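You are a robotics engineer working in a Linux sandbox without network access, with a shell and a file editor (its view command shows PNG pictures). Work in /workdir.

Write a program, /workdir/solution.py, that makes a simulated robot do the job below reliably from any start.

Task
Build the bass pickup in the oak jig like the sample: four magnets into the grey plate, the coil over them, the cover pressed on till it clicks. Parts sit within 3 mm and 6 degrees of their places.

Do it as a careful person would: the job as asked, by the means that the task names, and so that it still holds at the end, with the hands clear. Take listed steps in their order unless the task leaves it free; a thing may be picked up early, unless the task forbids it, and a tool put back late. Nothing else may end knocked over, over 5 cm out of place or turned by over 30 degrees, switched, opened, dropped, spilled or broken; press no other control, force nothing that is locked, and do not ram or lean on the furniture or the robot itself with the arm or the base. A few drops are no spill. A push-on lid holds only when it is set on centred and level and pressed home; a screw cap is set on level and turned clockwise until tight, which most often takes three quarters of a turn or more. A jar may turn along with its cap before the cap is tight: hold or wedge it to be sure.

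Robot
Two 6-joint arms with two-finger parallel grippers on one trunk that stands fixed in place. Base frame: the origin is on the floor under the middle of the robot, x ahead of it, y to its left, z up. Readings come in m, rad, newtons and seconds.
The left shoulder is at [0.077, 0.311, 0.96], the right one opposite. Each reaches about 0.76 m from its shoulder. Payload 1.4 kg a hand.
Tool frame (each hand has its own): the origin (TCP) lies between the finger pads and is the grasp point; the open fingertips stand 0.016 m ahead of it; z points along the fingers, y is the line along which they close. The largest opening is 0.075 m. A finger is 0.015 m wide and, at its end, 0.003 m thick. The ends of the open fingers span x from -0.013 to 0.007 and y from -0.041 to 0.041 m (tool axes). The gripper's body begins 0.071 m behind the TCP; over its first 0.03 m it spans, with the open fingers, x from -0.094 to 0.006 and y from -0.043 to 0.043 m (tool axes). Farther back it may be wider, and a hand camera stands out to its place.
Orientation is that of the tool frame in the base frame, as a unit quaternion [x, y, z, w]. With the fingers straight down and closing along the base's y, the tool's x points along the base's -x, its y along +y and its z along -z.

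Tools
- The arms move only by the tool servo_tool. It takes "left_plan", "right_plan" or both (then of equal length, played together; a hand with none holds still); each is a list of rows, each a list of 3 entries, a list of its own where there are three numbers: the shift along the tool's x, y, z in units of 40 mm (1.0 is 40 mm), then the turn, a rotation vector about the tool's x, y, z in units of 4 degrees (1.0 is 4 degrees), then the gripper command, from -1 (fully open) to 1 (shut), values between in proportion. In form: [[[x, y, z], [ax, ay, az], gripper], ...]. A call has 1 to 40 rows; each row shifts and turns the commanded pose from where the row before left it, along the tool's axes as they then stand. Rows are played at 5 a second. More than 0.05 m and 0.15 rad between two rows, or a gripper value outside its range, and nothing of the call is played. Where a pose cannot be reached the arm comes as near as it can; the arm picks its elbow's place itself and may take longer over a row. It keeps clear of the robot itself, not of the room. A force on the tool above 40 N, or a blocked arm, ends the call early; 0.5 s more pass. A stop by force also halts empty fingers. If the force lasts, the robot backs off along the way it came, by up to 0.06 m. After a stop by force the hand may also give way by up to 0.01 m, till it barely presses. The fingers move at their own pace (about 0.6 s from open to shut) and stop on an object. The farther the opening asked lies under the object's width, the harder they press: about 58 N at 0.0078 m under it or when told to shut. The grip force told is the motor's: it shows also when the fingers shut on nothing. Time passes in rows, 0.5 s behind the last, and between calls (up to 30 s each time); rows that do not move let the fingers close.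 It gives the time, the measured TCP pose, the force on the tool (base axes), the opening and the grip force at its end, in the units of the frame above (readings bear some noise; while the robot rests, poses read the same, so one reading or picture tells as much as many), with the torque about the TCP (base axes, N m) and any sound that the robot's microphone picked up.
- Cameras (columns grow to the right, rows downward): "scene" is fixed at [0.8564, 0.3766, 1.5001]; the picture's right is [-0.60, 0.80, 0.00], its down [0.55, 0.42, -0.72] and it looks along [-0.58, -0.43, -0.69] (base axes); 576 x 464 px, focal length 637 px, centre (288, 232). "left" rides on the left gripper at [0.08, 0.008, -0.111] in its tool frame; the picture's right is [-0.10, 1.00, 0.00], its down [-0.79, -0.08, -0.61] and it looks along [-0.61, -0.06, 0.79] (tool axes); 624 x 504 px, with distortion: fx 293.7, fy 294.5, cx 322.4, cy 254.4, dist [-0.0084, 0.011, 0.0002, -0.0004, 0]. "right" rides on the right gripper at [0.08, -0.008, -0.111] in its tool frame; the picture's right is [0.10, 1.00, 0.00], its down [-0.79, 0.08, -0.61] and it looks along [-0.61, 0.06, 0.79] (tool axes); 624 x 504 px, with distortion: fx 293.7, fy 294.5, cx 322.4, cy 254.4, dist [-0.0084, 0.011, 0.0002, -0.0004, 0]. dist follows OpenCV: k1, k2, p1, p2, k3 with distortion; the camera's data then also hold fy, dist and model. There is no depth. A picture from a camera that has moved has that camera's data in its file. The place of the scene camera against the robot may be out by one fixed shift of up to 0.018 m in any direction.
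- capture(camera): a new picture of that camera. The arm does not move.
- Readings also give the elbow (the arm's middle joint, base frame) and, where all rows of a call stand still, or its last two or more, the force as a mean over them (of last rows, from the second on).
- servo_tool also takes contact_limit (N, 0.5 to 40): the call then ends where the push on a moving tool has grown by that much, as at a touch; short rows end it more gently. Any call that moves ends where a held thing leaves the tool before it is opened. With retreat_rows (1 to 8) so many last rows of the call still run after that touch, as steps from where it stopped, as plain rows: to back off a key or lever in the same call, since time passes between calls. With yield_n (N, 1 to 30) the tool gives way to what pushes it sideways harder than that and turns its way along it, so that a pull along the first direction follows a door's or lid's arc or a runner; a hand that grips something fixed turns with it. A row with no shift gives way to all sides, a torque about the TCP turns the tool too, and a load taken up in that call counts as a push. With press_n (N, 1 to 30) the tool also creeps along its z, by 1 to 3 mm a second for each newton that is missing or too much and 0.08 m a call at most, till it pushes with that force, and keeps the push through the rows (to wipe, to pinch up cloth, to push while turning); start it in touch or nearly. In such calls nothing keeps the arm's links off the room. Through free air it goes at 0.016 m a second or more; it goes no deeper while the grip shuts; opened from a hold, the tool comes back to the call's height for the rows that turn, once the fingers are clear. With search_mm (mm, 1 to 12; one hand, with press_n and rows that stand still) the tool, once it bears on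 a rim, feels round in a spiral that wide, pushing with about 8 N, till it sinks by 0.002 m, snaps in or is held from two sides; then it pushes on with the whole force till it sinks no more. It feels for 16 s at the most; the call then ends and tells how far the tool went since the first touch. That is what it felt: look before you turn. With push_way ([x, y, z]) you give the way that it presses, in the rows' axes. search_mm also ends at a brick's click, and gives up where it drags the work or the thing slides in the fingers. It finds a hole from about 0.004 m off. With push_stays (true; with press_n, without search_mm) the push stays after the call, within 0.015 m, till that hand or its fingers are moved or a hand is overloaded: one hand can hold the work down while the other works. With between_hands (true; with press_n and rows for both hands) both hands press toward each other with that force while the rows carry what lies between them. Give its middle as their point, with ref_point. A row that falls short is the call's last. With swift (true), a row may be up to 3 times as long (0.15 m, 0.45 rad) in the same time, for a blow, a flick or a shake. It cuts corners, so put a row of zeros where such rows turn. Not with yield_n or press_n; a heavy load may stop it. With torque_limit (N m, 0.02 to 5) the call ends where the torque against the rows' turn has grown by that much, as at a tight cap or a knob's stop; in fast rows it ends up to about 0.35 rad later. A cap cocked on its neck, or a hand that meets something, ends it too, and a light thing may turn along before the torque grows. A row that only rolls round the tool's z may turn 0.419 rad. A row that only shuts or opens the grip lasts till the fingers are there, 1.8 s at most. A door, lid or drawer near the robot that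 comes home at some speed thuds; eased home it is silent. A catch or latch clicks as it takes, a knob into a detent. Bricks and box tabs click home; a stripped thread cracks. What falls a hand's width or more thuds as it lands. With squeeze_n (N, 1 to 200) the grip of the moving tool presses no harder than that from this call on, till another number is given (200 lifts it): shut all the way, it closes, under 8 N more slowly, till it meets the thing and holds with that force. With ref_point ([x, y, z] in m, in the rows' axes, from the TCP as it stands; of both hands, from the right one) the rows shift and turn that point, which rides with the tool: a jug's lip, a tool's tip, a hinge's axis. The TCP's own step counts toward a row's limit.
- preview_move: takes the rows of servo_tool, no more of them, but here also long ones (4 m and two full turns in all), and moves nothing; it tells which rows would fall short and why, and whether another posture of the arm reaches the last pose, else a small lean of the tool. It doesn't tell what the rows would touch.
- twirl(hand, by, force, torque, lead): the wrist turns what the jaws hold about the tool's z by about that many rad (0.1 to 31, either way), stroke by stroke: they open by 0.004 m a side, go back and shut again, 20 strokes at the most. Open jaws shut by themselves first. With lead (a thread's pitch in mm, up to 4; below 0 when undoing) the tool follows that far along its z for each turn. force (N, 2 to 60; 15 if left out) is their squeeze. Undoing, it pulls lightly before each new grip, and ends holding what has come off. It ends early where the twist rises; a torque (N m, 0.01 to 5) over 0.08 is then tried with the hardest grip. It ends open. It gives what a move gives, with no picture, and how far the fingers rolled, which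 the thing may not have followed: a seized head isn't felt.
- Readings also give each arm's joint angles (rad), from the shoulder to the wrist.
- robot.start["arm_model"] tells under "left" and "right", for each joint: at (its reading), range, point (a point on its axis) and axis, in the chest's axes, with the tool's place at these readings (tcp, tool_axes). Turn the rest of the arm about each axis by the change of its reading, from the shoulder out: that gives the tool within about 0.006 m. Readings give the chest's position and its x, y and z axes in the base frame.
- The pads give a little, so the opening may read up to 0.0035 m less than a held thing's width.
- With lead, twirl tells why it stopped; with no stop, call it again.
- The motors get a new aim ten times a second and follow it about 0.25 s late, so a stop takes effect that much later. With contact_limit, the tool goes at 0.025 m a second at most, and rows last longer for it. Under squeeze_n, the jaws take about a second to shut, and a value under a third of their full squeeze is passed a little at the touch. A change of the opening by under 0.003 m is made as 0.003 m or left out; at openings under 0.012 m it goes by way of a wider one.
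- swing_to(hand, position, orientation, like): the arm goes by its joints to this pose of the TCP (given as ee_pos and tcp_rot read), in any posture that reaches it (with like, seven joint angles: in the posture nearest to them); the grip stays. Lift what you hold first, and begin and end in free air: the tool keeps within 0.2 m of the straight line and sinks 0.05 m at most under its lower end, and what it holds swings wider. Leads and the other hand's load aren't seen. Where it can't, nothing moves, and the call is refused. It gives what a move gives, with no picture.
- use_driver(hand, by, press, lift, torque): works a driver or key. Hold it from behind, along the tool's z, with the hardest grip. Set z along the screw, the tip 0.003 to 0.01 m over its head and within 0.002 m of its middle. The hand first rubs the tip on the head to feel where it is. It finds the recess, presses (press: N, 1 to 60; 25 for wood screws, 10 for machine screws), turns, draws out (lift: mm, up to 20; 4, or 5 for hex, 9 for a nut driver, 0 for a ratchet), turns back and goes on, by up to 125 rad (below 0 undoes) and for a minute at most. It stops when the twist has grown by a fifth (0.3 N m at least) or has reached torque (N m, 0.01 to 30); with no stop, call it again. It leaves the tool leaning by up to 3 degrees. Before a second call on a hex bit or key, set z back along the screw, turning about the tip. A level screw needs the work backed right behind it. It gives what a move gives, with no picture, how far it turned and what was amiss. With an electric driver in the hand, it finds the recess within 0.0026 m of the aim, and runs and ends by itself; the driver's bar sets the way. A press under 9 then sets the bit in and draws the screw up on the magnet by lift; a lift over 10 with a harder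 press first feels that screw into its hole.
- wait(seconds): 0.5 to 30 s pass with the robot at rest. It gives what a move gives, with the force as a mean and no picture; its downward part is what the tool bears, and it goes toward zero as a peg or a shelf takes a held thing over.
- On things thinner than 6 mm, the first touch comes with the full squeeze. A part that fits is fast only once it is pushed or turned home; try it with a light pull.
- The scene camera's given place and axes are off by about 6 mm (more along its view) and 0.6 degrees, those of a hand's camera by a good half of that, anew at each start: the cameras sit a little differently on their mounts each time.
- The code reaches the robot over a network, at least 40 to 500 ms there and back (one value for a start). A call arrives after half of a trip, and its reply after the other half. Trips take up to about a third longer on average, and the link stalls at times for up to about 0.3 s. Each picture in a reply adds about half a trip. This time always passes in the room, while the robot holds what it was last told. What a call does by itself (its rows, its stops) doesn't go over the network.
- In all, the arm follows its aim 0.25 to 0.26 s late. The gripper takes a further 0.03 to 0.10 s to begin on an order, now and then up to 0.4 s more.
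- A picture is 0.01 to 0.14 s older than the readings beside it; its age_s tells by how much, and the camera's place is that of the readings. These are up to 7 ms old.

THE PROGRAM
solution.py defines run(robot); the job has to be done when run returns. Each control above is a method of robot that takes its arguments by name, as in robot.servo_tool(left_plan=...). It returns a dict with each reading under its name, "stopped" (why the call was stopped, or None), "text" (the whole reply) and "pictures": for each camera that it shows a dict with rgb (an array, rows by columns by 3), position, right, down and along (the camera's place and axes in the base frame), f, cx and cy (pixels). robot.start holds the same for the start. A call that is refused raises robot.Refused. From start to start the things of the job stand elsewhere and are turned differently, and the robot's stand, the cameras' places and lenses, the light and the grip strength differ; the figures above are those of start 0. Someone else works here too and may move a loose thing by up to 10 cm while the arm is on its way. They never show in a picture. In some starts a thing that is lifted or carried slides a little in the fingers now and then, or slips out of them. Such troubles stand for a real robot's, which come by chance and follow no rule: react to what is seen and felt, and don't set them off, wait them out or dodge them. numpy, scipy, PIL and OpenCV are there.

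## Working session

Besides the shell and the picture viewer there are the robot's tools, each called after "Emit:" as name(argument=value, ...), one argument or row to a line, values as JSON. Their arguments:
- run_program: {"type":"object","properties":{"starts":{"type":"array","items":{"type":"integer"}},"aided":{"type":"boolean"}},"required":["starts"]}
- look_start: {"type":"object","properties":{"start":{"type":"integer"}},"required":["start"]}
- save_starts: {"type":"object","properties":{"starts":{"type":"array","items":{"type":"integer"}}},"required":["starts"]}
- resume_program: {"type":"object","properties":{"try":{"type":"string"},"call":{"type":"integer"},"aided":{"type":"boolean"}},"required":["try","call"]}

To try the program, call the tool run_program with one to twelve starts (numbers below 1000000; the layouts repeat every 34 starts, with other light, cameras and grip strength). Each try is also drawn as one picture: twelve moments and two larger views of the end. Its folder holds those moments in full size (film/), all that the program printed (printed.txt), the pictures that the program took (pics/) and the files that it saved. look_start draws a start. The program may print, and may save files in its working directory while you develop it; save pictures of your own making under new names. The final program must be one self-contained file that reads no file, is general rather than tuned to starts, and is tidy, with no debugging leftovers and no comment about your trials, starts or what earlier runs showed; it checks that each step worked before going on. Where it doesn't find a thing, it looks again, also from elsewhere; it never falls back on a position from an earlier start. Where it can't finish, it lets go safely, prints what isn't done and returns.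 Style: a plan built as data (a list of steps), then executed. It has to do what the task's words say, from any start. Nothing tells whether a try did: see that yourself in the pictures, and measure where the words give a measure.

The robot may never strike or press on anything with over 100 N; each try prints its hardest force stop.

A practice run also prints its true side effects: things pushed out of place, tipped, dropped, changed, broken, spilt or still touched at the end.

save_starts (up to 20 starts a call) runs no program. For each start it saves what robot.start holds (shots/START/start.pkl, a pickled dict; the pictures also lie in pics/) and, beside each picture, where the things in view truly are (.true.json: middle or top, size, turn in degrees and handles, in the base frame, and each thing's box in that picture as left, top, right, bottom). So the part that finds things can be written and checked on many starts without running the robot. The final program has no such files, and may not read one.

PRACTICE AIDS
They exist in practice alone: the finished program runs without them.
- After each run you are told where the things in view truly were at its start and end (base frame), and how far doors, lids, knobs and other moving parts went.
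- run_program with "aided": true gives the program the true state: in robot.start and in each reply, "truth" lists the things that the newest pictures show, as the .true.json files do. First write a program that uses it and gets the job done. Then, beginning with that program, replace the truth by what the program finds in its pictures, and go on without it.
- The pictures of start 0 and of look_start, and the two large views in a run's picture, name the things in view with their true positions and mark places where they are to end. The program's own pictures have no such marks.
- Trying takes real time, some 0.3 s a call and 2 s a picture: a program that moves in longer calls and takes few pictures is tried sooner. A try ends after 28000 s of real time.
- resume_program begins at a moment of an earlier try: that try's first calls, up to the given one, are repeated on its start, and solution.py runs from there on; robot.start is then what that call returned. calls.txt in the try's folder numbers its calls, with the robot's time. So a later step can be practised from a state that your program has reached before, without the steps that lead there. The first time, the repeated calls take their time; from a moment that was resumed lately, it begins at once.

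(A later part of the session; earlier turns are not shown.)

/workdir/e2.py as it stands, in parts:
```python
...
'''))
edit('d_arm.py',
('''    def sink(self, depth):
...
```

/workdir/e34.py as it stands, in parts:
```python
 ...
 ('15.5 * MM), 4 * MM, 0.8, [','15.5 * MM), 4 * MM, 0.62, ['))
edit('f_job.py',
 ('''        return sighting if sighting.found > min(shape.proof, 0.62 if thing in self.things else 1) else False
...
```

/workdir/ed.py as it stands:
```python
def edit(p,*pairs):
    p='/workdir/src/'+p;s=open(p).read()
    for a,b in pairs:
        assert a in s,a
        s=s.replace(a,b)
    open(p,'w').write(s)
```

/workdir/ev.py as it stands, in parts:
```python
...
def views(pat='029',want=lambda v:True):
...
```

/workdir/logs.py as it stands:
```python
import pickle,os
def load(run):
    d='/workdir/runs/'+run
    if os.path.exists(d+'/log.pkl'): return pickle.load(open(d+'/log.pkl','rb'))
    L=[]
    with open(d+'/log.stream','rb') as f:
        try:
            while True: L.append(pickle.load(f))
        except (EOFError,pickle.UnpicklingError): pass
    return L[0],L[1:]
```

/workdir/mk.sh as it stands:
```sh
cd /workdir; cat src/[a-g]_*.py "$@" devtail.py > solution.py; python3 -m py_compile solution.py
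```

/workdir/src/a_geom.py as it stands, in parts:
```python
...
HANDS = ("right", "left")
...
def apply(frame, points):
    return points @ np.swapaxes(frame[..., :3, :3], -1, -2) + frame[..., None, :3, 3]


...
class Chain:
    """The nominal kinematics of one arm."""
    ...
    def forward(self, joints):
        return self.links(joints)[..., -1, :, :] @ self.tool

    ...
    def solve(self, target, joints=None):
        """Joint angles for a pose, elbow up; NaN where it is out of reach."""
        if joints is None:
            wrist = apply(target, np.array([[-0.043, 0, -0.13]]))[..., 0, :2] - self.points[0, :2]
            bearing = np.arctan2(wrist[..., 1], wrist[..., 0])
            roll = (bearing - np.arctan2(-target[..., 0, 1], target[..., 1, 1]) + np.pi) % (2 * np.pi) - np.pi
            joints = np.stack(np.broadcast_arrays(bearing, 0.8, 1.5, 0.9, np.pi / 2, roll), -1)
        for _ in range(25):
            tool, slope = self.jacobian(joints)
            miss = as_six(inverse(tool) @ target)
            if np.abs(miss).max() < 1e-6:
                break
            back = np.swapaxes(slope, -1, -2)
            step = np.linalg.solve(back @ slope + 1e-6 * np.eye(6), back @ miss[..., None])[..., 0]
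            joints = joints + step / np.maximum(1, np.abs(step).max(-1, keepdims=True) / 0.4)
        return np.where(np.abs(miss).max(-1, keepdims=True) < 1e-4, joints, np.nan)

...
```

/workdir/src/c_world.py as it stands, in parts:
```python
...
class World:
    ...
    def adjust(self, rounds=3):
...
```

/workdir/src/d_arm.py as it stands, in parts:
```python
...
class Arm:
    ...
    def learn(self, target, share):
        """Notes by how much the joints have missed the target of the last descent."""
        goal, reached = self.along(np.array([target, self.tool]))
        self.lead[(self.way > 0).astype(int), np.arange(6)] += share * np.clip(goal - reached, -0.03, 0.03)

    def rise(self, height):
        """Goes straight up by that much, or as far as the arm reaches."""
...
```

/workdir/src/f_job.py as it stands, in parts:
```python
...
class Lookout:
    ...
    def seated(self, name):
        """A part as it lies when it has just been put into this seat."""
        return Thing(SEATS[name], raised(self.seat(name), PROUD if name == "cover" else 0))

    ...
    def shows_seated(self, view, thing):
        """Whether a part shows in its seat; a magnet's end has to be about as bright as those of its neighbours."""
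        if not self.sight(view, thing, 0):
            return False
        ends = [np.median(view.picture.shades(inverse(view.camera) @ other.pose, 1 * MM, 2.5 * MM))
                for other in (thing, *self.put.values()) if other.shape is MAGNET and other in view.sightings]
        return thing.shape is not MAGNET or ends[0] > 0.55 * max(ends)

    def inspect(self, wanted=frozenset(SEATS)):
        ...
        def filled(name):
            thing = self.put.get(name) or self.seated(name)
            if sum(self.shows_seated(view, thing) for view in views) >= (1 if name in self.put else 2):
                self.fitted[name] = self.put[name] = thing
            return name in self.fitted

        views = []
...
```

```bash
cd /workdir && f=runs/034_start230/say.txt; sed -n '1058,1170p' $f | grep -v "^       \(sample\|coil\|magnet\)\|capture" | sed 's/ magnet \[[^]]*\] y[-0-9]* t[0-9]*//g; s/ plate.*//; s/ coil \[[^]]*\] y[-0-9]* t[0-9]*//' | cut -c1-125 | head -100; cat src/c_world.py
```

```text
  over seat 12.8425462070044 [ 4.33  0.48 12.85]
   #431 t=672.9 swing l 0  [0.537, 0.0513, 0.8617] F [-1.0, 1.3, 0.1] op 0.0299 54.6 
   #432 t=675.0 servo l 7  [0.5386, 0.051, 0.8751] F [-5.7, 1.5, -2.0] op 0.0299 55.0 
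   #433 t=676.0 servo l 2  [0.5378, 0.054, 0.886] F [-15.5, 3.6, -3.1] op 0.0299 55.0 
   #434 t=678.0 servo l 7  [0.5384, 0.0501, 0.87] F [8.2, -2.2, 0.2] op 0.0299 55.1 
     TRUE cover [540, 49, 849] y-94 t2
       jig seen 0.36 found 0.90 ok dc -31.9 [-24.   -0.4   0.7   0.7   0.2  -0.3] [ 91.4 534.   63.5]
  aim [3.29 0.01 2.23] 5.0200000000000005 [  8.05 -23.63   5.35 -12.65   8.93 -68.45]
   #436 t=679.2 servo l 2  [0.5399, 0.0528, 0.8872] F [-5.0, 1.1, -0.6] op 0.0299 55.5 
   #437 t=681.2 servo l 7  [0.5385, 0.0483, 0.8681] F [9.8, -2.7, 0.8] op 0.0299 54.6 
     TRUE cover [541, 47, 847] y-95 t2
       jig seen 0.37 found 0.94 ok dc -10.6 [-16.9   1.5   2.1   0.9  -0.3   0.1] [ 91.4 533.9  63.7]
  aim [ 3.81 -1.72  0.19] 5.930000000000001 [  8.35 -24.76  12.68 -20.4   10.02 -86.45]
   #439 t=682.4 servo l 2  [0.5411, 0.0513, 0.8913] F [-9.6, 3.0, -1.9] op 0.0299 55.3 
   #440 t=684.4 servo l 7  [0.539, 0.0507, 0.8656] F [9.7, -3.5, -0.6] op 0.0299 55.1 
     TRUE cover [541, 49, 844] y-95 t2
       jig seen 0.36 found 0.88 ok dc -10.7 [-15.    3.8   1.9  -0.    0.2   0.3] [ 91.4 533.9  63.7]
  aim [ 3.96  0.37 -2.53] 6.35 [  6.76 -25.82  14.97 -21.73   9.57 -99.95]
   #442 t=685.6 servo l 2  [0.5399, 0.0538, 0.8852] F [-11.4, 3.0, -2.6] op 0.0299 55.3 
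   #443 t=687.6 servo l 7  [0.5408, 0.0493, 0.8671] F [9.9, -2.9, 0.4] op 0.0299 55.3 
     TRUE cover [543, 48, 846] y-96 t3
       jig seen 0.35 found 0.82 ok dc -16.0 [-21.8   5.    3.3   0.8  -0.3   0.7] [ 91.3 534.   63.5]
  aim [ 6.89 -0.97 -1.07] 8.920000000000002 [   7.2   -24.73    8.23  -17.61   10.7  -113.45]
   #445 t=694.2 servo l 29  [0.5374, -0.0179, 0.9283] F [-8.3, 1.2, -1.7] op 0.0299 55.1 
   #446 t=696.2 servo l 7  [0.5359, -0.0211, 0.9177] F [9.1, -1.8, 0.5] op 0.0299 54.8 
     TRUE cover [536, -31, 895] y93 t60
  aim [  1.18 -88.58  53.67] 131.20000000000002 [  6.49 -19.02  -5.27  -4.11   8.17 -99.95]
   #448 t=697.5 servo l 2  [0.5359, -0.021, 0.9175] F [3.8, -0.4, -0.1] op 0.0299 54.6 
    sink 1.6 lag 1.1
   #449 t=698.5 servo l 2  [0.5369, -0.0217, 0.918] F [7.5, -1.5, 0.8] op 0.0299 55.6 
    sink 3.3 lag 3.7
     TRUE cover [537, -31, 895] y93 t60
  over seat 64.48106802797498 [  3.56 -89.2   72.33]
   #451 t=699.5 swing l 0  [0.5373, -0.0209, 0.9171] F [2.3, -0.6, 0.4] op 0.0299 54.6 
   #452 t=701.5 servo l 7  [0.5405, -0.0199, 0.934] F [-6.5, 1.2, -1.1] op 0.0299 55.0 
   #453 t=707.8 servo l 28  [0.5357, 0.0552, 0.8776] F [5.9, -2.2, 1.3] op 0.0299 54.5 
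   #454 t=709.8 servo l 7  [0.5377, 0.0508, 0.8706] F [7.5, -2.9, 0.4] op 0.0299 54.7 
     TRUE cover [540, 49, 850] y-95 t3
       jig seen 0.35 found 0.87 ok dc -6.3 [-16.1  -0.3   0.9   0.4   0.5  -0.1] [ 91.3 534.2  63.2]
  aim [6.07 0.38 2.87] 8.11 [  7.73 -26.88   8.23 -17.61  10.1  -86.45]
   #456 t=711.1 servo l 2  [0.5373, 0.0533, 0.8863] F [4.2, -1.8, -0.4] op 0.0299 54.8 
   #457 t=713.1 servo l 7  [0.5368, 0.0508, 0.8695] F [6.2, -1.4, -0.3] op 0.0299 55.0 
     TRUE cover [539, 49, 849] y-96 t3
       jig seen 0.39 found 0.92 ok dc -8.3 [-16.5  -0.6  -0.7  -0.1   0.3   0.4] [ 91.3 534.2  63.3]
  aim [4.99 0.45 1.55] 7.52 [   8.77  -23.92    8.69  -16.45    9.66 -104.45]
   #459 t=714.3 servo l 2  [0.5388, 0.0528, 0.89] F [-4.8, 0.8, -0.4] op 0.0299 55.0 
   #460 t=716.3 servo l 7  [0.5381, 0.0507, 0.8682] F [7.6, -2.4, 0.6] op 0.0299 55.2 
     TRUE cover [540, 49, 847] y-96 t3
       jig seen 0.37 found 0.85 ok dc -8.8 [-18.2   3.5   1.6   0.4  -0.5   0.3] [ 91.3 534.1  63.4]
  aim [6.36 0.49 0.33] 9.1 [   8.49  -24.02   11.89  -20.68    7.83 -117.95]
   #462 t=717.5 servo l 2  [0.5365, 0.055, 0.8855] F [-17.9, 5.5, -2.3] op 0.0299 54.7 
   #463 t=719.5 servo l 7  [0.5382, 0.0494, 0.8691] F [7.9, -3.4, 0.3] op 0.0299 55.1 
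     TRUE cover [541, 48, 848] y-97 t4
       jig seen 0.37 found 0.88 ok dc -10.8 [-16.    2.7   1.2   0.4  -0.6   0.7] [ 91.3 534.   63.6]
  aim [ 6.86 -0.81  1.08] 9.92 [   8.82  -23.88   12.05  -20.66    6.82 -131.45]
   #465 t=720.8 servo l 2  [0.5369, 0.0542, 0.884] F [-17.0, 4.9, -4.0] op 0.0299 54.6 
   #466 t=723.0 servo l 8  [0.5413, 0.048, 0.8721] F [7.3, -3.5, 0.8] op 0.0299 55.4 
     TRUE cover [544, 47, 851] y-97 t4
       jig seen 0.34 found 0.80 ok dc -15.5 [-14.1   7.8   3.8   0.2   0.4  -0.1] [ 91.3 534.2  63.6]
  aim [ 9.99 -2.39  4.68] 13.440000000000001 [   9.26  -22.21    9.81  -18.15    9.   -144.95]
   #468 t=724.2 servo l 2  [0.5401, 0.0483, 0.8674] F [9.6, -2.5, 1.6] op 0.0299 55.2 
    sink 1.6 lag -3.6
   #469 t=725.2 servo l 2  [0.5397, 0.0486, 0.8662] F [9.9, -2.7, 1.0] op 0.0299 54.8 
    sink 3.3 lag -3.1
   #470 t=726.2 servo l 2  [0.5397, 0.0488, 0.8661] F [7.4, -1.6, 0.6] op 0.0299 55.1 
    sink 4.9 lag -1.7
   #471 t=727.2 servo l 2  [0.5399, 0.0488, 0.866] F [10.6, -3.8, 1.8] op 0.0299 55.2 
    sink 6.6 lag -0.0
   #472 t=728.2 servo l 2  [0.5401, 0.0487, 0.8657] F [11.9, -3.7, 4.0] op 0.0299 55.2 
    sink 8.2 lag 1.7
   #473 t=729.2 servo l 2  [0.5397, 0.0484, 0.8655] F [6.1, -1.3, 2.1] op 0.0299 55.1 
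    sink 9.9 lag 2.4
   #474 t=730.2 servo l 2  [0.5398, 0.0485, 0.8656] F [8.1, -2.4, 2.4] op 0.0299 55.0 
    sink 11.5 lag 4.8
   #475 t=731.2 servo l 2  [0.5397, 0.0482, 0.8656] F [7.6, -3.5, 2.5] op 0.0299 55.6 
    sink 1.7 lag 0.9
   #476 t=732.2 servo l 2  [0.5396, 0.048, 0.8654] F [5.7, -1.0, 2.5] op 0.0299 54.7 
    sink 3.3 lag 2.6
     TRUE cover [542, 47, 845] y-98 t5
       jig seen 0.34 found 0.86 ok dc -3.4 [-18.3   2.5   1.3   0.3   0.1   1. ] [ 91.3 534.1  63.7]
  over seat 16.23437145139195 [ 7.02 -2.55 16.29]
   #478 t=733.2 swing l 0  [0.5394, 0.0488, 0.8654] F [-1.1, 0.0, 1.4] op 0.0299 55.2 
   #479 t=735.2 servo l 7  [0.5398, 0.0501, 0.8755] F [-1.7, 0.7, -1.6] op 0.0299 54.9 
   #480 t=736.2 servo l 2  [0.5388, 0.0508, 0.8885] F [-7.4, 1.2, -1.4] op 0.0299 54.8 
   #481 t=738.5 servo l 8  [0.5384, 0.046, 0.8661] F [4.3, -1.1, 0.5] op 0.0299 54.9 

# ---------------------------------------------------------------- what is known of the arms and the parts

class Calibration:
    """How the true pose of one hand follows from its joint readings."""

    # Joint zeros, sag of the three lifting joints, play in the joints, the arm's foot, the tool's seat.
    ZERO, SAG, PLAY, FOOT, SEAT = np.s_[0:6], np.s_[6:9], np.s_[9:15], np.s_[15:21], np.s_[21:27]
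    USUAL = np.r_[np.zeros(6), -0.015, -0.06, -0.08, np.array([2.8, 1.1, 0, 0, 1.6, 0]) * 1e-3, np.zeros(12)]
    DOUBT = np.r_[[0.04] * 6, 0.02, 0.035, 0.05, [0.001] * 6, [0.004] * 3, [2 * MM] * 3, [0.005] * 3, [1.5 * MM] * 3]

    def __init__(self, chain, mount):
        self.chain = chain
        self.mount = mount      # the camera in the tool frame
        self.errors = self.USUAL.copy()

    def levers(self, joints):
        """How much the wrist rises for a turn of each lifting joint."""
        tool, slope = self.chain.jacobian(joints)
        moves = adjoint(pose((0.043, 0, 0.13))) @ slope
        return (tool[..., None, 2, :3] @ moves[..., 3:, 1:4])[..., 0, :]

    def bent(self, joints, pull):
        change = self.errors[self.ZERO] + self.errors[self.PLAY] * pull + 0 * joints
        change[..., 1:4] += self.errors[self.SAG] * self.levers(joints)
        return change

    def foot(self):
        origin = pose(self.chain.points[0])
        return origin @ motion(self.errors[self.FOOT]) @ inverse(origin)

    def tool(self, joints, pull=0.0):
        return self.foot() @ self.chain.forward(joints + self.bent(joints, pull)) @ motion(self.errors[self.SEAT])

    def slope(self, joints, pull):
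        """The tool's motion in its own axes for a change of each error."""
        tool, turns = self.chain.jacobian(joints + self.bent(joints, pull))
        return np.concatenate([turns, turns[..., 1:4] * self.levers(joints)[..., None, :], turns * pull[..., None, :],
                               adjoint(inverse(tool) @ pose(self.chain.points[0])), np.eye(6) + 0 * turns], -1)

    def joints(self, tool, near=None, pull=0.0):
        """The readings at which the tool truly has this pose; NaN where it is out of reach."""
        true = self.chain.solve(inverse(self.foot()) @ tool @ inverse(motion(self.errors[self.SEAT])), near)
        known = np.nan_to_num(true)
        return true - self.bent(known - self.bent(known, pull), pull)


class Thing:
    """Something that rests level on the bench."""

    def __init__(self, shape, frame):
        self.shape = shape
        self.place = np.array([yaw_of(frame), frame[0, 3], frame[1, 3]])
        self.top = frame[2, 3]

    @property
    def pose(self):
        return level((*self.place[1:], self.top), self.place[0])


class View:
    """A picture of a hand camera, the readings at that time, and the things measured in it."""

    def __init__(self, picture, calibration, joints, pull, loose=1.0):
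        self.picture, self.calibration, self.joints, self.pull = picture, calibration, joints, pull
        self.stray = np.zeros(6)    # what the calibration does not explain of this one pose
        self.doubt = loose * np.array([0.0015] * 3 + [0.4 * MM] * 3)
        self.sightings = {}
        self.hints = {}             # by shape, what a search of the whole picture gave

    @property
    def tool(self):
        return self.calibration.tool(self.joints, self.pull) @ motion(self.stray)

    @property
    def camera(self):
        return self.tool @ self.calibration.mount


class World:
    """Adjusts the calibrations and the places of the things to all views at once."""

    FIRST, LATEST = 12, 36      # how many of the first and of the latest views are kept

    def __init__(self):
        self.views = []
        self.cost = 0.0

    def adjust(self, rounds=3):
        views = [view for view in self.views if view.sightings]
        arms = list(dict.fromkeys(view.calibration for view in views))
        things = list(dict.fromkeys(thing for view in views for thing in view.sightings))
        blocks = ([(arm, arm.errors, arm.USUAL, arm.DOUBT) for arm in arms]
                  + [(thing, thing.place, thing.place.copy(), [0.01 if thing.shape.round else 1, 1, 1]) for thing in things]
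                  + [(view, view.stray, 0, view.doubt) for view in views])
        ends = np.cumsum([0] + [len(block[1]) for block in blocks])
        span = {block[0]: np.arange(a, b) for block, a, b in zip(blocks, ends, ends[1:])}
        firm = 1 / np.concatenate([block[3] for block in blocks] or [[]])
        for _ in range(rounds if views else 0):
            strayed = np.concatenate([values - usual for _, values, usual, _ in blocks]) * firm
            matrix, pressure, cost = np.diag(firm ** 2), strayed * firm, strayed @ strayed
            for arm in arms:
                own = [view for view in views if view.calibration is arm]
                joints, pull, stray = (np.array(part) for part in zip(*((v.joints, v.pull, v.stray) for v in own)))
                tools, slopes = arm.tool(joints, pull) @ motion(stray), arm.slope(joints, pull)
                index, seen, sights = zip(*((i, *entry) for i, v in enumerate(own) for entry in v.sightings.items()))
                places = np.array([(*thing.place, thing.top) for thing in seen])
                in_tool = inverse(tools[list(index)]) @ level(places[:, 1:], places[:, 0])
                misses = as_six(inverse(arm.mount @ np.array([sight.pose for sight in sights])) @ in_tool)
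                for i, thing, sight, miss, by_tool, frame in zip(index, seen, sights, misses, -adjoint(inverse(in_tool)),
                                                                 level((0, 0, 0), -places[:, 0])):
                    rows = sight.slope @ np.c_[by_tool @ slopes[i], adjoint(frame)[:, 2:5], by_tool]
                    misfit = sight.slope @ miss + sight.misfit
                    columns = np.r_[span[arm], span[thing], span[own[i]]]
                    matrix[np.ix_(columns, columns)] += rows.T @ rows
                    pressure[columns] += rows.T @ misfit
                    cost += misfit @ misfit
            step = -np.linalg.solve(matrix, pressure)
            self.cost = cost + step @ pressure
            for owner, values, _, _ in blocks:
                values += step[span[owner]]
            if np.abs(step).max() < 0.002:
                break

    def accept(self, view, thing, sighting, limit=40.0):
        """Takes a sighting in, unless it contradicts the others."""
        if view not in self.views:
            self.views.append(view)
            if len(self.views) > self.FIRST + self.LATEST:
                del self.views[self.FIRST]
                self.adjust()
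        before, place = self.cost, thing.place.copy()
        vague = sighting.slope * [0.02, 0.006, 0.002, 0.1 * MM, 0.1 * MM, 0.5 * MM]     # the shapes are not exact
        soften = np.linalg.inv(np.linalg.cholesky(np.eye(6) + vague @ vague.T))
        view.sightings[thing] = replace(sighting, slope=soften @ sighting.slope, misfit=soften @ sighting.misfit)
        self.adjust(5)
        if self.cost < before + limit:
            return True
        del view.sightings[thing]
        view.stray[:], thing.place[:], self.cost = 0, place, before
        self.adjust(5)
        return False
```

```bash
cd /workdir && python3 - <<'EOF'
from logs import load
import numpy as np
st,L=load('034_start230')
print(np.array(st['arm_model']['left']['range']).round(2).tolist()); print(np.array(st['arm_model']['right']['range']).round(2).tolist())
for i in (333,336,348,362,365,434,437,443,445,446,454,466):
    print(i,L[i-1][2]['left_joint angles'])
EOF
```

```text
[[-2.58, 3.02], [-1.54, 2.06], [0.0, 0.0], [0.03, 3.05], [-1.54, 1.54], [0.03, 3.11], [-2.06, 2.06]]
[[-2.58, 3.02], [-1.54, 2.06], [0.0, 0.0], [0.03, 3.05], [-1.54, 1.54], [0.03, 3.11], [-2.06, 2.06]]
333 [0.382, 0.986, 0.0, 0.799, 1.1, 1.028, -1.107]
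336 [0.387, 0.997, 0.0, 0.836, 1.065, 1.03, -1.108]
348 [0.38, 0.99, 0.0, 0.84, 1.059, 1.026, -1.121]
362 [0.382, 0.977, 0.0, 0.857, 1.049, 1.033, -1.155]
365 [0.386, 0.977, 0.0, 0.852, 1.054, 1.035, -1.11]
434 [0.387, 0.998, 0.0, 0.808, 1.082, 1.028, -1.178]
437 [0.391, 0.995, 0.0, 0.822, 1.068, 1.031, -1.19]
443 [0.389, 0.99, 0.0, 0.838, 1.051, 1.031, -1.216]
445 [0.375, 1.025, 0.0, 0.721, 1.171, 1.014, 2.053]
446 [0.384, 1.009, 0.0, 0.789, 1.107, 1.026, 2.053]
454 [0.387, 0.97, 0.0, 0.86, 1.045, 1.031, -1.189]
466 [0.391, 0.984, 0.0, 0.827, 1.063, 1.033, -1.241]
```

```bash
cd /workdir && cat > t31.py <<'EOF'
import numpy as np,sys
from logs import load
G={};exec(open('src/a_geom.py').read(),G);globals().update(G)
st,L=load('034_start230')
rng=np.random.default_rng(0)
for hand in HANDS:
    c=Chain(st['arm_model'][hand],np.array(st['chest position']))
    print(hand,'axes',c.screws[:,:3].round(2).tolist(),c.zero)
    q=rng.uniform([-1.2,0.3,0.6,-0.3,0.7,-2.05],[1.2,1.5,2.4,1.5,2.4,2.05],(6000,6))
    T=c.forward(q);ok=(T[:,2,2]<-0.7)&(T[:,2,3]>0.8)&(T[:,2,3]<1.05);q,T=q[ok],T[ok]
    s=c.solve(T);d=s-q
    bad=~(np.abs(d).max(1)<1e-3)
    print(len(q),'bad',bad.sum(),'nan',np.isnan(d[:,0]).sum(),'2pi roll',(np.abs(np.abs(d[:,5])-2*np.pi)<1e-3).sum())
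    wrist = apply(T, np.array([[-0.043, 0, -0.13]]))[..., 0, :2] - c.points[0, :2]
    b=np.arctan2(wrist[:,1],wrist[:,0]);y=np.arctan2(-T[:,0,1],T[:,1,1])
    print('corr q0,bearing',np.corrcoef(q[:,0],b)[0,1],'roll fit',np.linalg.lstsq(np.c_[b,y][np.abs(y)<2],q[np.abs(y)<2,5],rcond=None)[0])
EOF
python3 t31.py
```

```text
right axes [[0.0, 0.0, 1.0], [-0.01, 1.0, 0.0], [-0.01, 1.0, 0.0], [-0.01, 1.0, 0.0], [-1.0, -0.01, -0.01], [0.01, 0.0, -1.0]] [ 0.00593  0.46513  1.63014  1.0383   1.56678 -0.00628]
1074 bad 0 nan 0 2pi roll 0
corr q0,bearing 0.9986378514530534 roll fit [ 0.98975512 -0.98403845]
left axes [[0.0, 0.0, -1.0], [-0.02, 1.0, 0.0], [-0.02, 1.0, 0.0], [-0.02, 1.0, 0.0], [1.0, 0.02, 0.01], [-0.01, 0.01, 1.0]] [-0.02042  0.06301  1.5708   1.49592  1.56015 -0.03281]
1112 bad 308 nan 0 2pi roll 301
corr q0,bearing -0.9986348494661772 roll fit [-0.98841174  0.98590148]
```

```bash
cd /workdir && cat > e35.py <<'EOF'
from ed import edit
edit('a_geom.py',
 ('''            joints = np.stack(np.broadcast_arrays(bearing, 0.8, 1.5, 0.9, np.pi / 2, roll), -1)
''','''            sense = np.sign(self.screws[0, 2])      # the arms mirror each other
            joints = np.stack(np.broadcast_arrays(sense * bearing, 0.8, 1.5, 0.9, np.pi / 2, sense * roll), -1)
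'''))
edit('d_arm.py',
 ('''np.clip(goal - reached, -0.03, 0.03)
''','''np.clip(goal - reached, -0.03, 0.03)
        self.lead = np.clip(self.lead, -0.02 - self.FRICTION, 0.02 + self.FRICTION)
'''))
EOF
python3 e35.py && python3 t31.py | grep bad; f=runs/034_start230/say.txt; sed -n '1247,1345p' $f | grep -v "capture\|sink" | sed 's/ plate.*//' | cut -c1-210 | awk '!/TRUE/ || ++n%3==0' | head -70
```

```text
1074 bad 0 nan 0 2pi roll 0
1112 bad 0 nan 0 2pi roll 0
TROUBLE the cover does not go in
   #519 t=781.9 swing l 0  [0.5456, 0.0531, 0.8769] F [2.0, -1.6, 0.7] op 0.0299 54.8 
   #520 t=783.9 servo l 7  [0.5457, 0.053, 0.9054] F [-9.6, 3.3, -2.2] op 0.0299 55.0 
   #521 t=788.6 servo l 19  [0.3876, -0.0002, 0.8545] F [3.9, -3.8, -0.1] op 0.0299 54.5 
   #522 t=790.0 servo l 4  [0.3876, -0.0082, 0.858] F [0.1, -1.9, -2.4] op 0.0299 55.2 
   #523 t=792.4 servo l 9  [0.387, 0.0006, 0.8329] F [1.0, 0.5, 2.2] op 0.0299 54.8 
       jig seen 0.21 found 1.00 ok dc -6.1 [ 1.8 -1.1  3.7 -0.4 -0.7 -0.6] [ 91.3 534.   63.7]
       magnet seen 1.00 found 0.88 ok dc 0.6 [-0.1 -0.  -0.  -1.7 -0.5  0.6] [ 91.4 530.9  93.2]
  aim [ 1.66 11.79  0.16] 11.790000000000001 [   6.25   15.47   10.36  -15.13    5.77 -302.45]
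   #525 t=794.0 servo l 4  [0.3873, -0.0091, 0.8583] F [0.4, -0.5, -3.8] op 0.0299 55.2 
   #526 t=796.5 servo l 9  [0.3853, 0.0005, 0.8326] F [0.9, 0.2, 3.1] op 0.0299 54.8 
       jig seen 0.24 found 0.95 ok dc -4.8 [ 0.5  0.5 -0.5 -1.3 -0.5  0.3] [ 91.3 534.2  63.5]
       magnet seen 1.00 found 0.88 ok dc 5.2 [-0.1  0.  -0.  -1.  -0.4  0.2] [ 91.4 530.5  93.2]
  aim [ 0.65 11.45 -0.7 ] 11.45 [   6.39   13.26   12.5   -15.26    8.99 -284.45]
   #528 t=797.7 servo l 2  [0.3853, 0.001, 0.8306] F [-0.5, 1.4, 2.4] op 0.0299 55.2 
   #529 t=798.7 servo l 2  [0.3853, 0.0004, 0.8294] F [-0.9, -0.2, 2.3] op 0.0299 55.1 
   #530 t=799.7 servo l 2  [0.3851, 0.0011, 0.8271] F [-0.3, 0.7, 1.7] op 0.0299 54.8 
   #531 t=800.7 servo l 2  [0.3852, 0.0005, 0.8262] F [-1.2, 0.6, 2.4] op 0.0299 55.6 
   #532 t=801.7 servo l 2  [0.3857, 0.0008, 0.8261] F [-0.6, 0.1, 3.9] op 0.0299 55.0 
   #533 t=802.5 swing l 0  [0.3855, 0.0005, 0.827] F [-1.9, 2.2, 0.0] op 0.0299 54.8 
   #534 t=803.9 servo l 4  [0.3858, 0.0009, 0.8269] F [-0.2, -0.5, -0.1] op 0.045 0.1 
   #535 t=805.9 servo l 7  [0.3855, 0.0006, 0.8573] F [1.1, 0.6, -2.3] op 0.045 0.1 
     TRUE cover [395, 6, 808] y-16 t0
       jig seen 0.35 found 1.00 ok dc 1.5 [ 1.8  3.8 -4.3  2.3 -1.8 -0.9] [ 91.4 533.7  64. ]
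       cover seen 1.00 found 0.93 ok dc 0.9 [-3.8 -1.7  3.4  1.2  1.5 -0.7] [-14.4 392.1  16.3]
       magnet seen 1.00 found 0.71 ok dc 4.0 [ 0.1  0.1 -0.   0.3  0.2 -0.9] [ 91.4 531.5  93.9]
   #537 t=811.6 servo l 23  [0.5276, 0.097, 0.9075] F [-8.3, 0.2, -0.7] op 0.0202 0.0 
       jig seen 0.56 found 0.78 ok dc 8.6 [-22.5   2.5  -5.9   1.7   0.8   0. ] [ 91.3 534.3  63.4]
       coil seen 0.77 found 0.72 ok dc 7.1 [ 1.4 -2.8 -4.8 -1.6 -0.5 -0.5] [ 90.7 535.5  65.7]
       magnet seen 1.00 found 1.00 REJECTED dc 0.0 [-0.  -0.  -0.  -3.3  0.2  1.3] [ 91.5 535.2  36.4]
       magnet seen 1.00 found 1.00 REJECTED dc 0.0 [-0.   0.  -0.  -2.9  0.   0.4] [ 91.5 534.8  74.3]
       magnet seen 1.00 found 0.92 ok dc 33.1 [-0.   0.  -0.  -2.3  2.1 -0.3] [ 91.4 533.9  95.2]
       magnet seen 1.00 found 1.00 REJECTED dc 0.0 [-0.   0.  -0.  -3.2  0.2  1.3] [ 91.5 534.9  36.6]
       magnet seen 1.00 found 0.92 REJECTED dc 0.0 [-0.  -0.  -0.  -2.7  0.3  0.5] [ 91.5 534.7  54.8]
       magnet seen 1.00 found 1.00 ok dc 36.1 [-0.   0.  -0.  -2.6  0.1  0.4] [ 91.5 534.5  76.7]
   #539 t=814.9 servo l 10  [0.5281, 0.0803, 0.9159] F [-8.8, 2.0, -2.6] op 0.0202 0.0 
       jig seen 0.54 found 0.98 ok dc -1.4 [-19.5  13.8  -5.8  -0.5   0.4  -0.7] [ 91.3 534.1  63.9]
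       coil seen 0.88 found 0.94 ok dc 30.5 [ 1.3  5.  -2.5  1.7 -0.4 -1.7] [ 90.8 535.1  65.5]
       magnet seen 1.00 found 0.96 REJECTED dc -0.1 [-0.  -0.  -0.   2.3 -0.   0.6] [ 91.5 534.4  76.3]
       magnet seen 1.00 found 0.88 REJECTED dc -0.0 [-0.   0.  -0.   2.6  0.3  0.7] [ 91.4 533.9  94.8]
       magnet seen 1.00 found 1.00 REJECTED dc 0.0 [-0.   0.  -0.  -2.   0.1  1. ] [ 91.5 534.8  37.4]
       magnet seen 1.00 found 1.00 ok dc 14.4 [-0.  -0.  -0.   1.   0.   0.5] [ 91.5 534.8  36.7]
       magnet seen 1.00 found 0.92 REJECTED dc -0.1 [-0.  -0.  -0.  -1.7  0.3  0.3] [ 91.5 534.5  55.4]
       magnet seen 1.00 found 0.92 ok dc 18.3 [-0.  -0.  -0.   1.1  0.2  0.3] [ 91.5 534.6  54.6]
       magnet seen 1.00 found 0.96 REJECTED dc 0.1 [-0.  -0.  -0.   1.8 -0.1  0.5] [ 91.5 534.4  75.9]
       magnet seen 1.00 found 0.88 REJECTED dc -0.0 [-0.   0.  -0.   2.3  0.3  0.6] [ 91.4 533.9  94.6]
   #541 t=822.0 servo l 29  [0.5275, 0.0788, 0.9106] F [2.3, -1.0, -0.6] op 0.0202 0.1 
       jig seen 0.55 found 0.96 ok dc -3.3 [-12.4  -1.1  -0.9  -0.7  -0.8   0.6] [ 91.3 534.1  63.6]
       cover seen 1.00 found 0.97 ok dc 13.4 [-2.6 -2.6  3.4 -2.4 -0.8  0. ] [-14.4 393.8  16.1]
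       coil seen 0.70 found 0.92 ok dc 8.1 [ 1.   2.5 -2.8 -1.4 -0.4 -1.9] [ 90.8 534.8  65.5]
       magnet seen 1.00 found 0.88 ok dc 2.4 [ 0.1 -0.  -0.   0.3 -0.1 -0.4] [ 91.5 534.5  36.7]
       magnet seen 1.00 found 0.67 ok dc 5.7 [ 0.  -0.2 -0.   0.3  0.2 -0.4] [ 91.5 534.4  54.7]
       magnet seen 1.00 found 0.71 ok dc 17.2 [ 0.1 -0.2 -0.   1.1 -0.2 -1. ] [ 91.5 534.   75.8]
       magnet seen 1.00 found 0.75 ok dc 16.8 [ 0.  -0.2 -0.   1.1  0.1 -1.1] [ 91.4 533.5  94.5]
       magnet seen 1.00 found 1.00 REJECTED dc 0.0 [-0.   0.  -0.  -2.5  0.2  1.1] [ 91.5 534.5  36.7]
       magnet seen 1.00 found 0.92 REJECTED dc -0.0 [-0.  -0.  -0.  -2.1  0.2  0.4] [ 91.5 534.3  54.7]
       magnet seen 1.00 found 0.96 REJECTED dc 0.0 [-0.  -0.  -0.   1.6 -0.   0.5] [ 91.5 534.   75.8]
       magnet seen 1.00 found 0.88 REJECTED dc -0.0 [-0.   0.  -0.   2.   0.3  0.6] [ 91.4 533.5  94.5]
STEP set the cover on
direct [0.81]
FIT cover cover left cost 0.81 -0.12 0.29 lean -25 yaws -14 -89 tilt 0 4 0.045 0.045
   #543 t=828.2 servo l 24  [0.4206, 0.0414, 0.9084] F [-7.1, 3.6, -0.6] op 0.0202 0.1 
       cover seen 1.00 found 0.94 ok dc 4.6 [24.3 -6.7 -1.9  1.1 -1.1 -0.7] [-14.4 393.8  16.7]
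   #545 t=832.1 servo l 15  [0.3834, 0.0031, 0.8502] F [4.8, -3.1, -0.6] op 0.045 0.0 
       jig seen 0.28 found 0.98 ok dc -3.3 [-0.2  5.  -3.2 -1.1  0.3 -0.3] [ 91.3 534.   63.9]
       cover seen 1.00 found 0.88 ok dc 0.9 [-2.8 -0.1 -0.7 -0.1  0.  -0.6] [-14.4 394.   16.6]
   #547 t=833.3 servo l 2  [0.3874, 0.0032, 0.8639] F [-0.8, -0.8, -2.5] op 0.045 0.1 
   #548 t=835.5 servo l 8  [0.3896, 0.0107, 0.84] F [-0.3, -0.1, 2.4] op 0.045 0.0 
       jig seen 0.28 found 0.98 ok dc -3.5 [ 0.8  6.8 -3.2 -0.4 -0.2  0.7] [ 91.3 534.   63.9]
       sample seen 0.92 found 0.86 ok dc 9.0 [ 6.2  8.1 -0.5 -3.  -5.   0.1] [ 91.3 544.3 -86.1]
```

```bash
cd /workdir && cat > e36.py <<'EOF'
from ed import edit
edit('c_world.py',
 ('''    FIRST, LATEST = 12, 36      # how many of the first and of the latest views are kept
''','''    FIRST, LATEST = 12, 36      # how many of the first and of the latest views are kept
    ALIKE = 6                   # and how many from one posture
'''),
 ('''            if len(self.views) > self.FIRST + self.LATEST:
                del self.views[self.FIRST]
                self.adjust()
''','''            later = self.views[self.FIRST:]
            alike = [other for other in later if other.calibration is view.calibration and np.abs(other.joints - view.joints).max() < 0.07]
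            if len(alike) > self.ALIKE or len(later) > self.LATEST:
                self.views.remove((alike if len(alike) > self.ALIKE else later)[0])
                self.adjust()
'''))
edit('f_job.py',
 ('''            thing = self.put.get(name) or self.seated(name)
            if sum(self.shows_seated(view, thing) for view in views) >= (1 if name in self.put else 2):
                self.fitted[name] = self.put[name] = thing
            return name in self.fitted
''','''            for thing, needed in ((self.put.get(name), 1), (self.seated(name), 2)):     # as it was last seen, or shifted since
                if thing and sum(self.shows_seated(view, thing) for view in views) >= needed:
                    self.fitted[name] = self.put[name] = thing
                    return True
            return False
'''))
EOF
python3 e36.py && sh mk.sh && cp solution.py old/sol_035.py && python3 replay.py 034_start232 | tail -2; grep -c . rp/say.txt
```

```text
diverged at 50: swing_to vs capture
cpu 33.4
105
```

Emit:
run_program(
  starts=[230,238,239,240,241,242,243],
  aided=true,
)

```text
start 230: the program ran to its end; ended at 635 s after 397 calls; force stops 0; side effects: none; picture: runs/035_start230/film.png
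truly, at the start (base frame, m): copper coil middle [0.55, 0.303, 0.806], turned -116.0 degrees; rod magnet middle [0.466, 0.128, 0.81], turned 160.0 degrees; rod magnet middle [0.405, 0.214, 0.81], turned 142.0 degrees; rod magnet middle [0.382, 0.108, 0.81], turned -102.0 degrees; rod magnet middle [0.431, 0.136, 0.81], turned 102.0 degrees; black pickup cover middle [0.42, -0.063, 0.808], turned -44.0 degrees; mounted sample pickup middle [0.53, -0.1, 0.814], turned -90.0 degrees; mahogany offcut middle [0.73, -0.14, 0.822], turned -90.0 degrees; ink pad lid middle [0.635, -0.015, 0.814], turned to -0.0 degrees (shut 0.0, open 115.0); black ink pad middle [0.637, -0.015, 0.806], turned -90.0 degrees; grey bobbin plate middle [0.535, 0.05, 0.817], turned -90.0 degrees
truly, at the end (base frame, m): copper coil middle [0.536, 0.05, 0.827], turned 89.0 degrees; rod magnet middle [0.536, 0.021, 0.826], turned 131.0 degrees; rod magnet middle [0.536, 0.078, 0.826], turned 146.0 degrees; rod magnet middle [0.536, 0.04, 0.826], turned 109.0 degrees; rod magnet middle [0.536, 0.059, 0.826], turned -56.0 degrees; black pickup cover middle [0.536, 0.05, 0.829], turned -90.0 degrees
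truly, parts that move: ink pad lid turns from 0 (shut) to 115 (open) degrees: -0 at the start, -0 to -0 on the way, -0 at the end

start 238: the program ran to its end; ended at 801 s after 461 calls; force stops 0; side effects: none; picture: runs/035_start238/film.png
truly, at the start (base frame, m): copper coil middle [0.442, -0.042, 0.806], turned 60.0 degrees; rod magnet middle [0.544, 0.148, 0.81], turned -148.0 degrees; rod magnet middle [0.378, -0.026, 0.81], turned 38.0 degrees; rod magnet middle [0.403, 0.044, 0.81], turned -91.0 degrees; rod magnet middle [0.557, 0.098, 0.81], turned -76.0 degrees; black pickup cover middle [0.447, 0.182, 0.808], turned -73.0 degrees; mounted sample pickup middle [0.53, -0.15, 0.814], turned -90.0 degrees; grey bobbin plate middle [0.535, 0.0, 0.817], turned -90.0 degrees; ink pad lid middle [0.635, -0.065, 0.814], turned to -0.0 degrees (shut 0.0, open 115.0); black ink pad middle [0.637, -0.065, 0.806], turned -90.0 degrees
truly, at the end (base frame, m): copper coil middle [0.535, 0.0, 0.827], turned 90.0 degrees; rod magnet middle [0.535, -0.028, 0.826], turned 137.0 degrees; rod magnet middle [0.535, 0.01, 0.826], turned 122.0 degrees; rod magnet middle [0.535, 0.028, 0.826], turned -130.0 degrees; rod magnet middle [0.535, -0.009, 0.826], turned -39.0 degrees; black pickup cover middle [0.535, 0.0, 0.829], turned -91.0 degrees
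truly, parts that move: ink pad lid turns from 0 (shut) to 115 (open) degrees: -0 at the start, -0 to -0 on the way, -0 at the end

start 239: the program ran to its end; ended at 589 s after 343 calls; force stops 0; side effects: none; picture: runs/035_start239/film.png
truly, at the start (base frame, m): copper coil middle [0.396, -0.198, 0.806], turned -103.0 degrees; rod magnet middle [0.474, 0.018, 0.81], turned -48.0 degrees; rod magnet middle [0.433, 0.078, 0.81], turned -58.0 degrees; rod magnet middle [0.306, -0.097, 0.81], turned -66.0 degrees; rod magnet middle [0.428, -0.118, 0.81], turned 161.0 degrees; black pickup cover middle [0.373, -0.086, 0.808], turned 102.0 degrees; grey bobbin plate middle [0.485, -0.15, 0.817], turned -90.0 degrees; mounted sample pickup middle [0.48, -0.3, 0.814], turned -90.0 degrees; ink pad lid middle [0.585, -0.215, 0.814], turned to -0.0 degrees (shut 0.0, open 115.0); black ink pad middle [0.587, -0.215, 0.806], turned -90.0 degrees; rubber stamp middle [0.6, -0.11, 0.839], turned -90.0 degrees; white index card middle [0.63, 0.21, 0.8], turned -90.0 degrees
truly, at the end (base frame, m): copper coil middle [0.485, -0.149, 0.827], turned -90.0 degrees; rod magnet middle [0.484, -0.14, 0.826], turned -99.0 degrees; rod magnet middle [0.485, -0.121, 0.826], turned -11.0 degrees; rod magnet middle [0.485, -0.178, 0.826], turned -57.0 degrees; rod magnet middle [0.485, -0.159, 0.826], turned 140.0 degrees; black pickup cover middle [0.484, -0.15, 0.829], turned 90.0 degrees; mounted sample pickup middle [0.48, -0.3, 0.814], turned -90.0 degrees
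truly, parts that move: ink pad lid turns from 0 (shut) to 115 (open) degrees: -0 at the start, -0 to -0 on the way, -0 at the end; control plate volume knob turns from 0 (shut) to 300 (open) degrees: 0 at the start, 0 to 0 on the way, 0 at the end

start 240: the program ran to its end; ended at 1026 s after 527 calls; force stops 0; side effects: none; picture: runs/035_start240/film.png
truly, at the start (base frame, m): copper coil middle [0.556, 0.178, 0.806], turned 14.0 degrees; rod magnet middle [0.484, 0.166, 0.81], turned -90.0 degrees; rod magnet middle [0.422, 0.052, 0.81], turned 74.0 degrees; rod magnet middle [0.396, -0.105, 0.81], turned 89.0 degrees; rod magnet middle [0.419, -0.047, 0.81], turned -42.0 degrees; black pickup cover middle [0.413, 0.147, 0.808], turned 40.0 degrees; mounted sample pickup middle [0.53, -0.15, 0.814], turned -90.0 degrees
truly, at the end (base frame, m): copper coil middle [0.535, -0.001, 0.827], turned -90.0 degrees; rod magnet middle [0.536, -0.028, 0.826], turned -57.0 degrees; rod magnet middle [0.535, 0.01, 0.826], turned 140.0 degrees; rod magnet middle [0.535, 0.029, 0.826], turned 136.0 degrees; rod magnet middle [0.535, -0.009, 0.826], turned 36.0 degrees; black pickup cover middle [0.535, 0.0, 0.829], turned -90.0 degrees
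truly, parts that move: ink pad lid turns from 0 (shut) to 115 (open) degrees: -0 at the start, -0 to -0 on the way, -0 at the end
a cover is no longer where it was

start 241: the program ran to its end; ended at 855 s after 500 calls; force stops 0; side effects: none; picture: runs/035_start241/film.png
truly, at the start (base frame, m): copper coil middle [0.566, 0.171, 0.806], turned 83.0 degrees; rod magnet middle [0.419, 0.13, 0.81], turned -180.0 degrees; rod magnet middle [0.372, 0.097, 0.81], turned 40.0 degrees; rod magnet middle [0.409, -0.002, 0.81], turned 165.0 degrees; rod magnet middle [0.443, -0.241, 0.81], turned -58.0 degrees; black pickup cover middle [0.442, -0.045, 0.808], turned -172.0 degrees; mounted sample pickup middle [0.53, -0.2, 0.814], turned -90.0 degrees; grey bobbin plate middle [0.535, -0.05, 0.817], turned -90.0 degrees; ink pad lid middle [0.635, -0.115, 0.814], turned to -0.0 degrees (shut 0.0, open 115.0); black ink pad middle [0.637, -0.115, 0.806], turned -90.0 degrees; rubber stamp middle [0.65, -0.01, 0.839], turned -90.0 degrees
truly, at the end (base frame, m): copper coil middle [0.535, -0.05, 0.827], turned -91.0 degrees; rod magnet middle [0.535, -0.078, 0.826], turned -146.0 degrees; rod magnet middle [0.536, -0.04, 0.826], turned 109.0 degrees; rod magnet middle [0.536, -0.059, 0.826], turned -66.0 degrees; rod magnet middle [0.536, -0.021, 0.826], turned -25.0 degrees; black pickup cover middle [0.535, -0.05, 0.829], turned -90.0 degrees
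truly, parts that move: ink pad lid turns from 0 (shut) to 115 (open) degrees: -0 at the start, -0 to -0 on the way, -0 at the end; control plate volume knob turns from 0 (shut) to 300 (open) degrees: 0 at the start, 0 to 0 on the way, 0 at the end; control plate tone knob turns from 0 (shut) to 300 (open) degrees: 0 at the start, 0 to 0 on the way, 0 at the end
the coil is no longer where it was
the cover is not centred on the magnets
the right arm was stopped on its way

start 242: the program ran to its end; ended at 568 s after 357 calls; force stops 0; side effects: none; picture: runs/035_start242/film.png
truly, at the start (base frame, m): copper coil middle [0.458, 0.086, 0.806], turned 154.0 degrees; rod magnet middle [0.313, 0.065, 0.81], turned -119.0 degrees; rod magnet middle [0.373, -0.177, 0.81], turned 71.0 degrees; rod magnet middle [0.496, -0.029, 0.81], turned -16.0 degrees; rod magnet middle [0.363, -0.123, 0.81], turned 26.0 degrees; black pickup cover middle [0.342, -0.019, 0.808], turned 86.0 degrees; mounted sample pickup middle [0.43, -0.2, 0.814], turned -90.0 degrees; grey bobbin plate middle [0.435, -0.05, 0.817], turned -90.0 degrees; ink pad lid middle [0.535, -0.115, 0.814], turned to -0.0 degrees (shut 0.0, open 115.0); black ink pad middle [0.537, -0.115, 0.806], turned -90.0 degrees; white index card middle [0.58, 0.31, 0.8], turned -90.0 degrees; mahogany offcut middle [0.63, -0.24, 0.822], turned -90.0 degrees; rubber stamp middle [0.55, -0.01, 0.839], turned -90.0 degrees; maple finish sample middle [0.62, 0.17, 0.806], turned -86.0 degrees
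truly, at the end (base frame, m): copper coil middle [0.436, -0.05, 0.827], turned 90.0 degrees; rod magnet middle [0.436, -0.059, 0.826], turned -158.0 degrees; rod magnet middle [0.436, -0.04, 0.826], turned -59.0 degrees; rod magnet middle [0.436, -0.078, 0.826], turned -16.0 degrees; rod magnet middle [0.436, -0.021, 0.826], turned -134.0 degrees; black pickup cover middle [0.435, -0.05, 0.829], turned 90.0 degrees; mounted sample pickup middle [0.43, -0.2, 0.814], turned -90.0 degrees
truly, parts that move: ink pad lid turns from 0 (shut) to 115 (open) degrees: -0 at the start, -0 to -0 on the way, -0 at the end; control plate volume knob turns from 0 (shut) to 300 (open) degrees: 0 at the start, 0 to 0 on the way, 0 at the end

start 243: the program ran to its end; ended at 885 s after 544 calls; force stops 0; side effects: none; picture: runs/035_start243/film.png
truly, at the start (base frame, m): copper coil middle [0.404, -0.144, 0.806], turned 63.0 degrees; rod magnet middle [0.466, -0.205, 0.81], turned -117.0 degrees; rod magnet middle [0.372, -0.03, 0.81], turned 150.0 degrees; rod magnet middle [0.581, 0.008, 0.81], turned 66.0 degrees; rod magnet middle [0.421, -0.066, 0.81], turned 115.0 degrees; black pickup cover middle [0.521, -0.045, 0.808], turned -163.0 degrees; grey bobbin plate middle [0.535, -0.15, 0.817], turned -90.0 degrees; mounted sample pickup middle [0.53, -0.3, 0.814], turned -90.0 degrees; ink pad lid middle [0.635, -0.215, 0.814], turned to -0.0 degrees (shut 0.0, open 115.0); black ink pad middle [0.637, -0.215, 0.806], turned -90.0 degrees; rubber stamp middle [0.65, -0.11, 0.839], turned -90.0 degrees; white index card middle [0.68, 0.21, 0.8], turned -90.0 degrees
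truly, at the end (base frame, m): copper coil middle [0.535, -0.149, 0.827], turned -90.0 degrees; rod magnet middle [0.536, -0.14, 0.826], turned -130.0 degrees; rod magnet middle [0.536, -0.121, 0.826], turned -64.0 degrees; rod magnet middle [0.535, -0.178, 0.826], turned 128.0 degrees; rod magnet middle [0.536, -0.159, 0.826], turned 81.0 degrees; black pickup cover middle [0.535, -0.15, 0.829], turned -91.0 degrees; mounted sample pickup middle [0.53, -0.3, 0.814], turned -90.0 degrees
truly, parts that move: ink pad lid turns from 0 (shut) to 115 (open) degrees: -0 at the start, -0 to -0 on the way, -0 at the end
a cover is no longer where it was
the cover is not centred on the magnets
the right arm was stopped on its way
the cover is no longer where it was
the cover is no longer where it was
```

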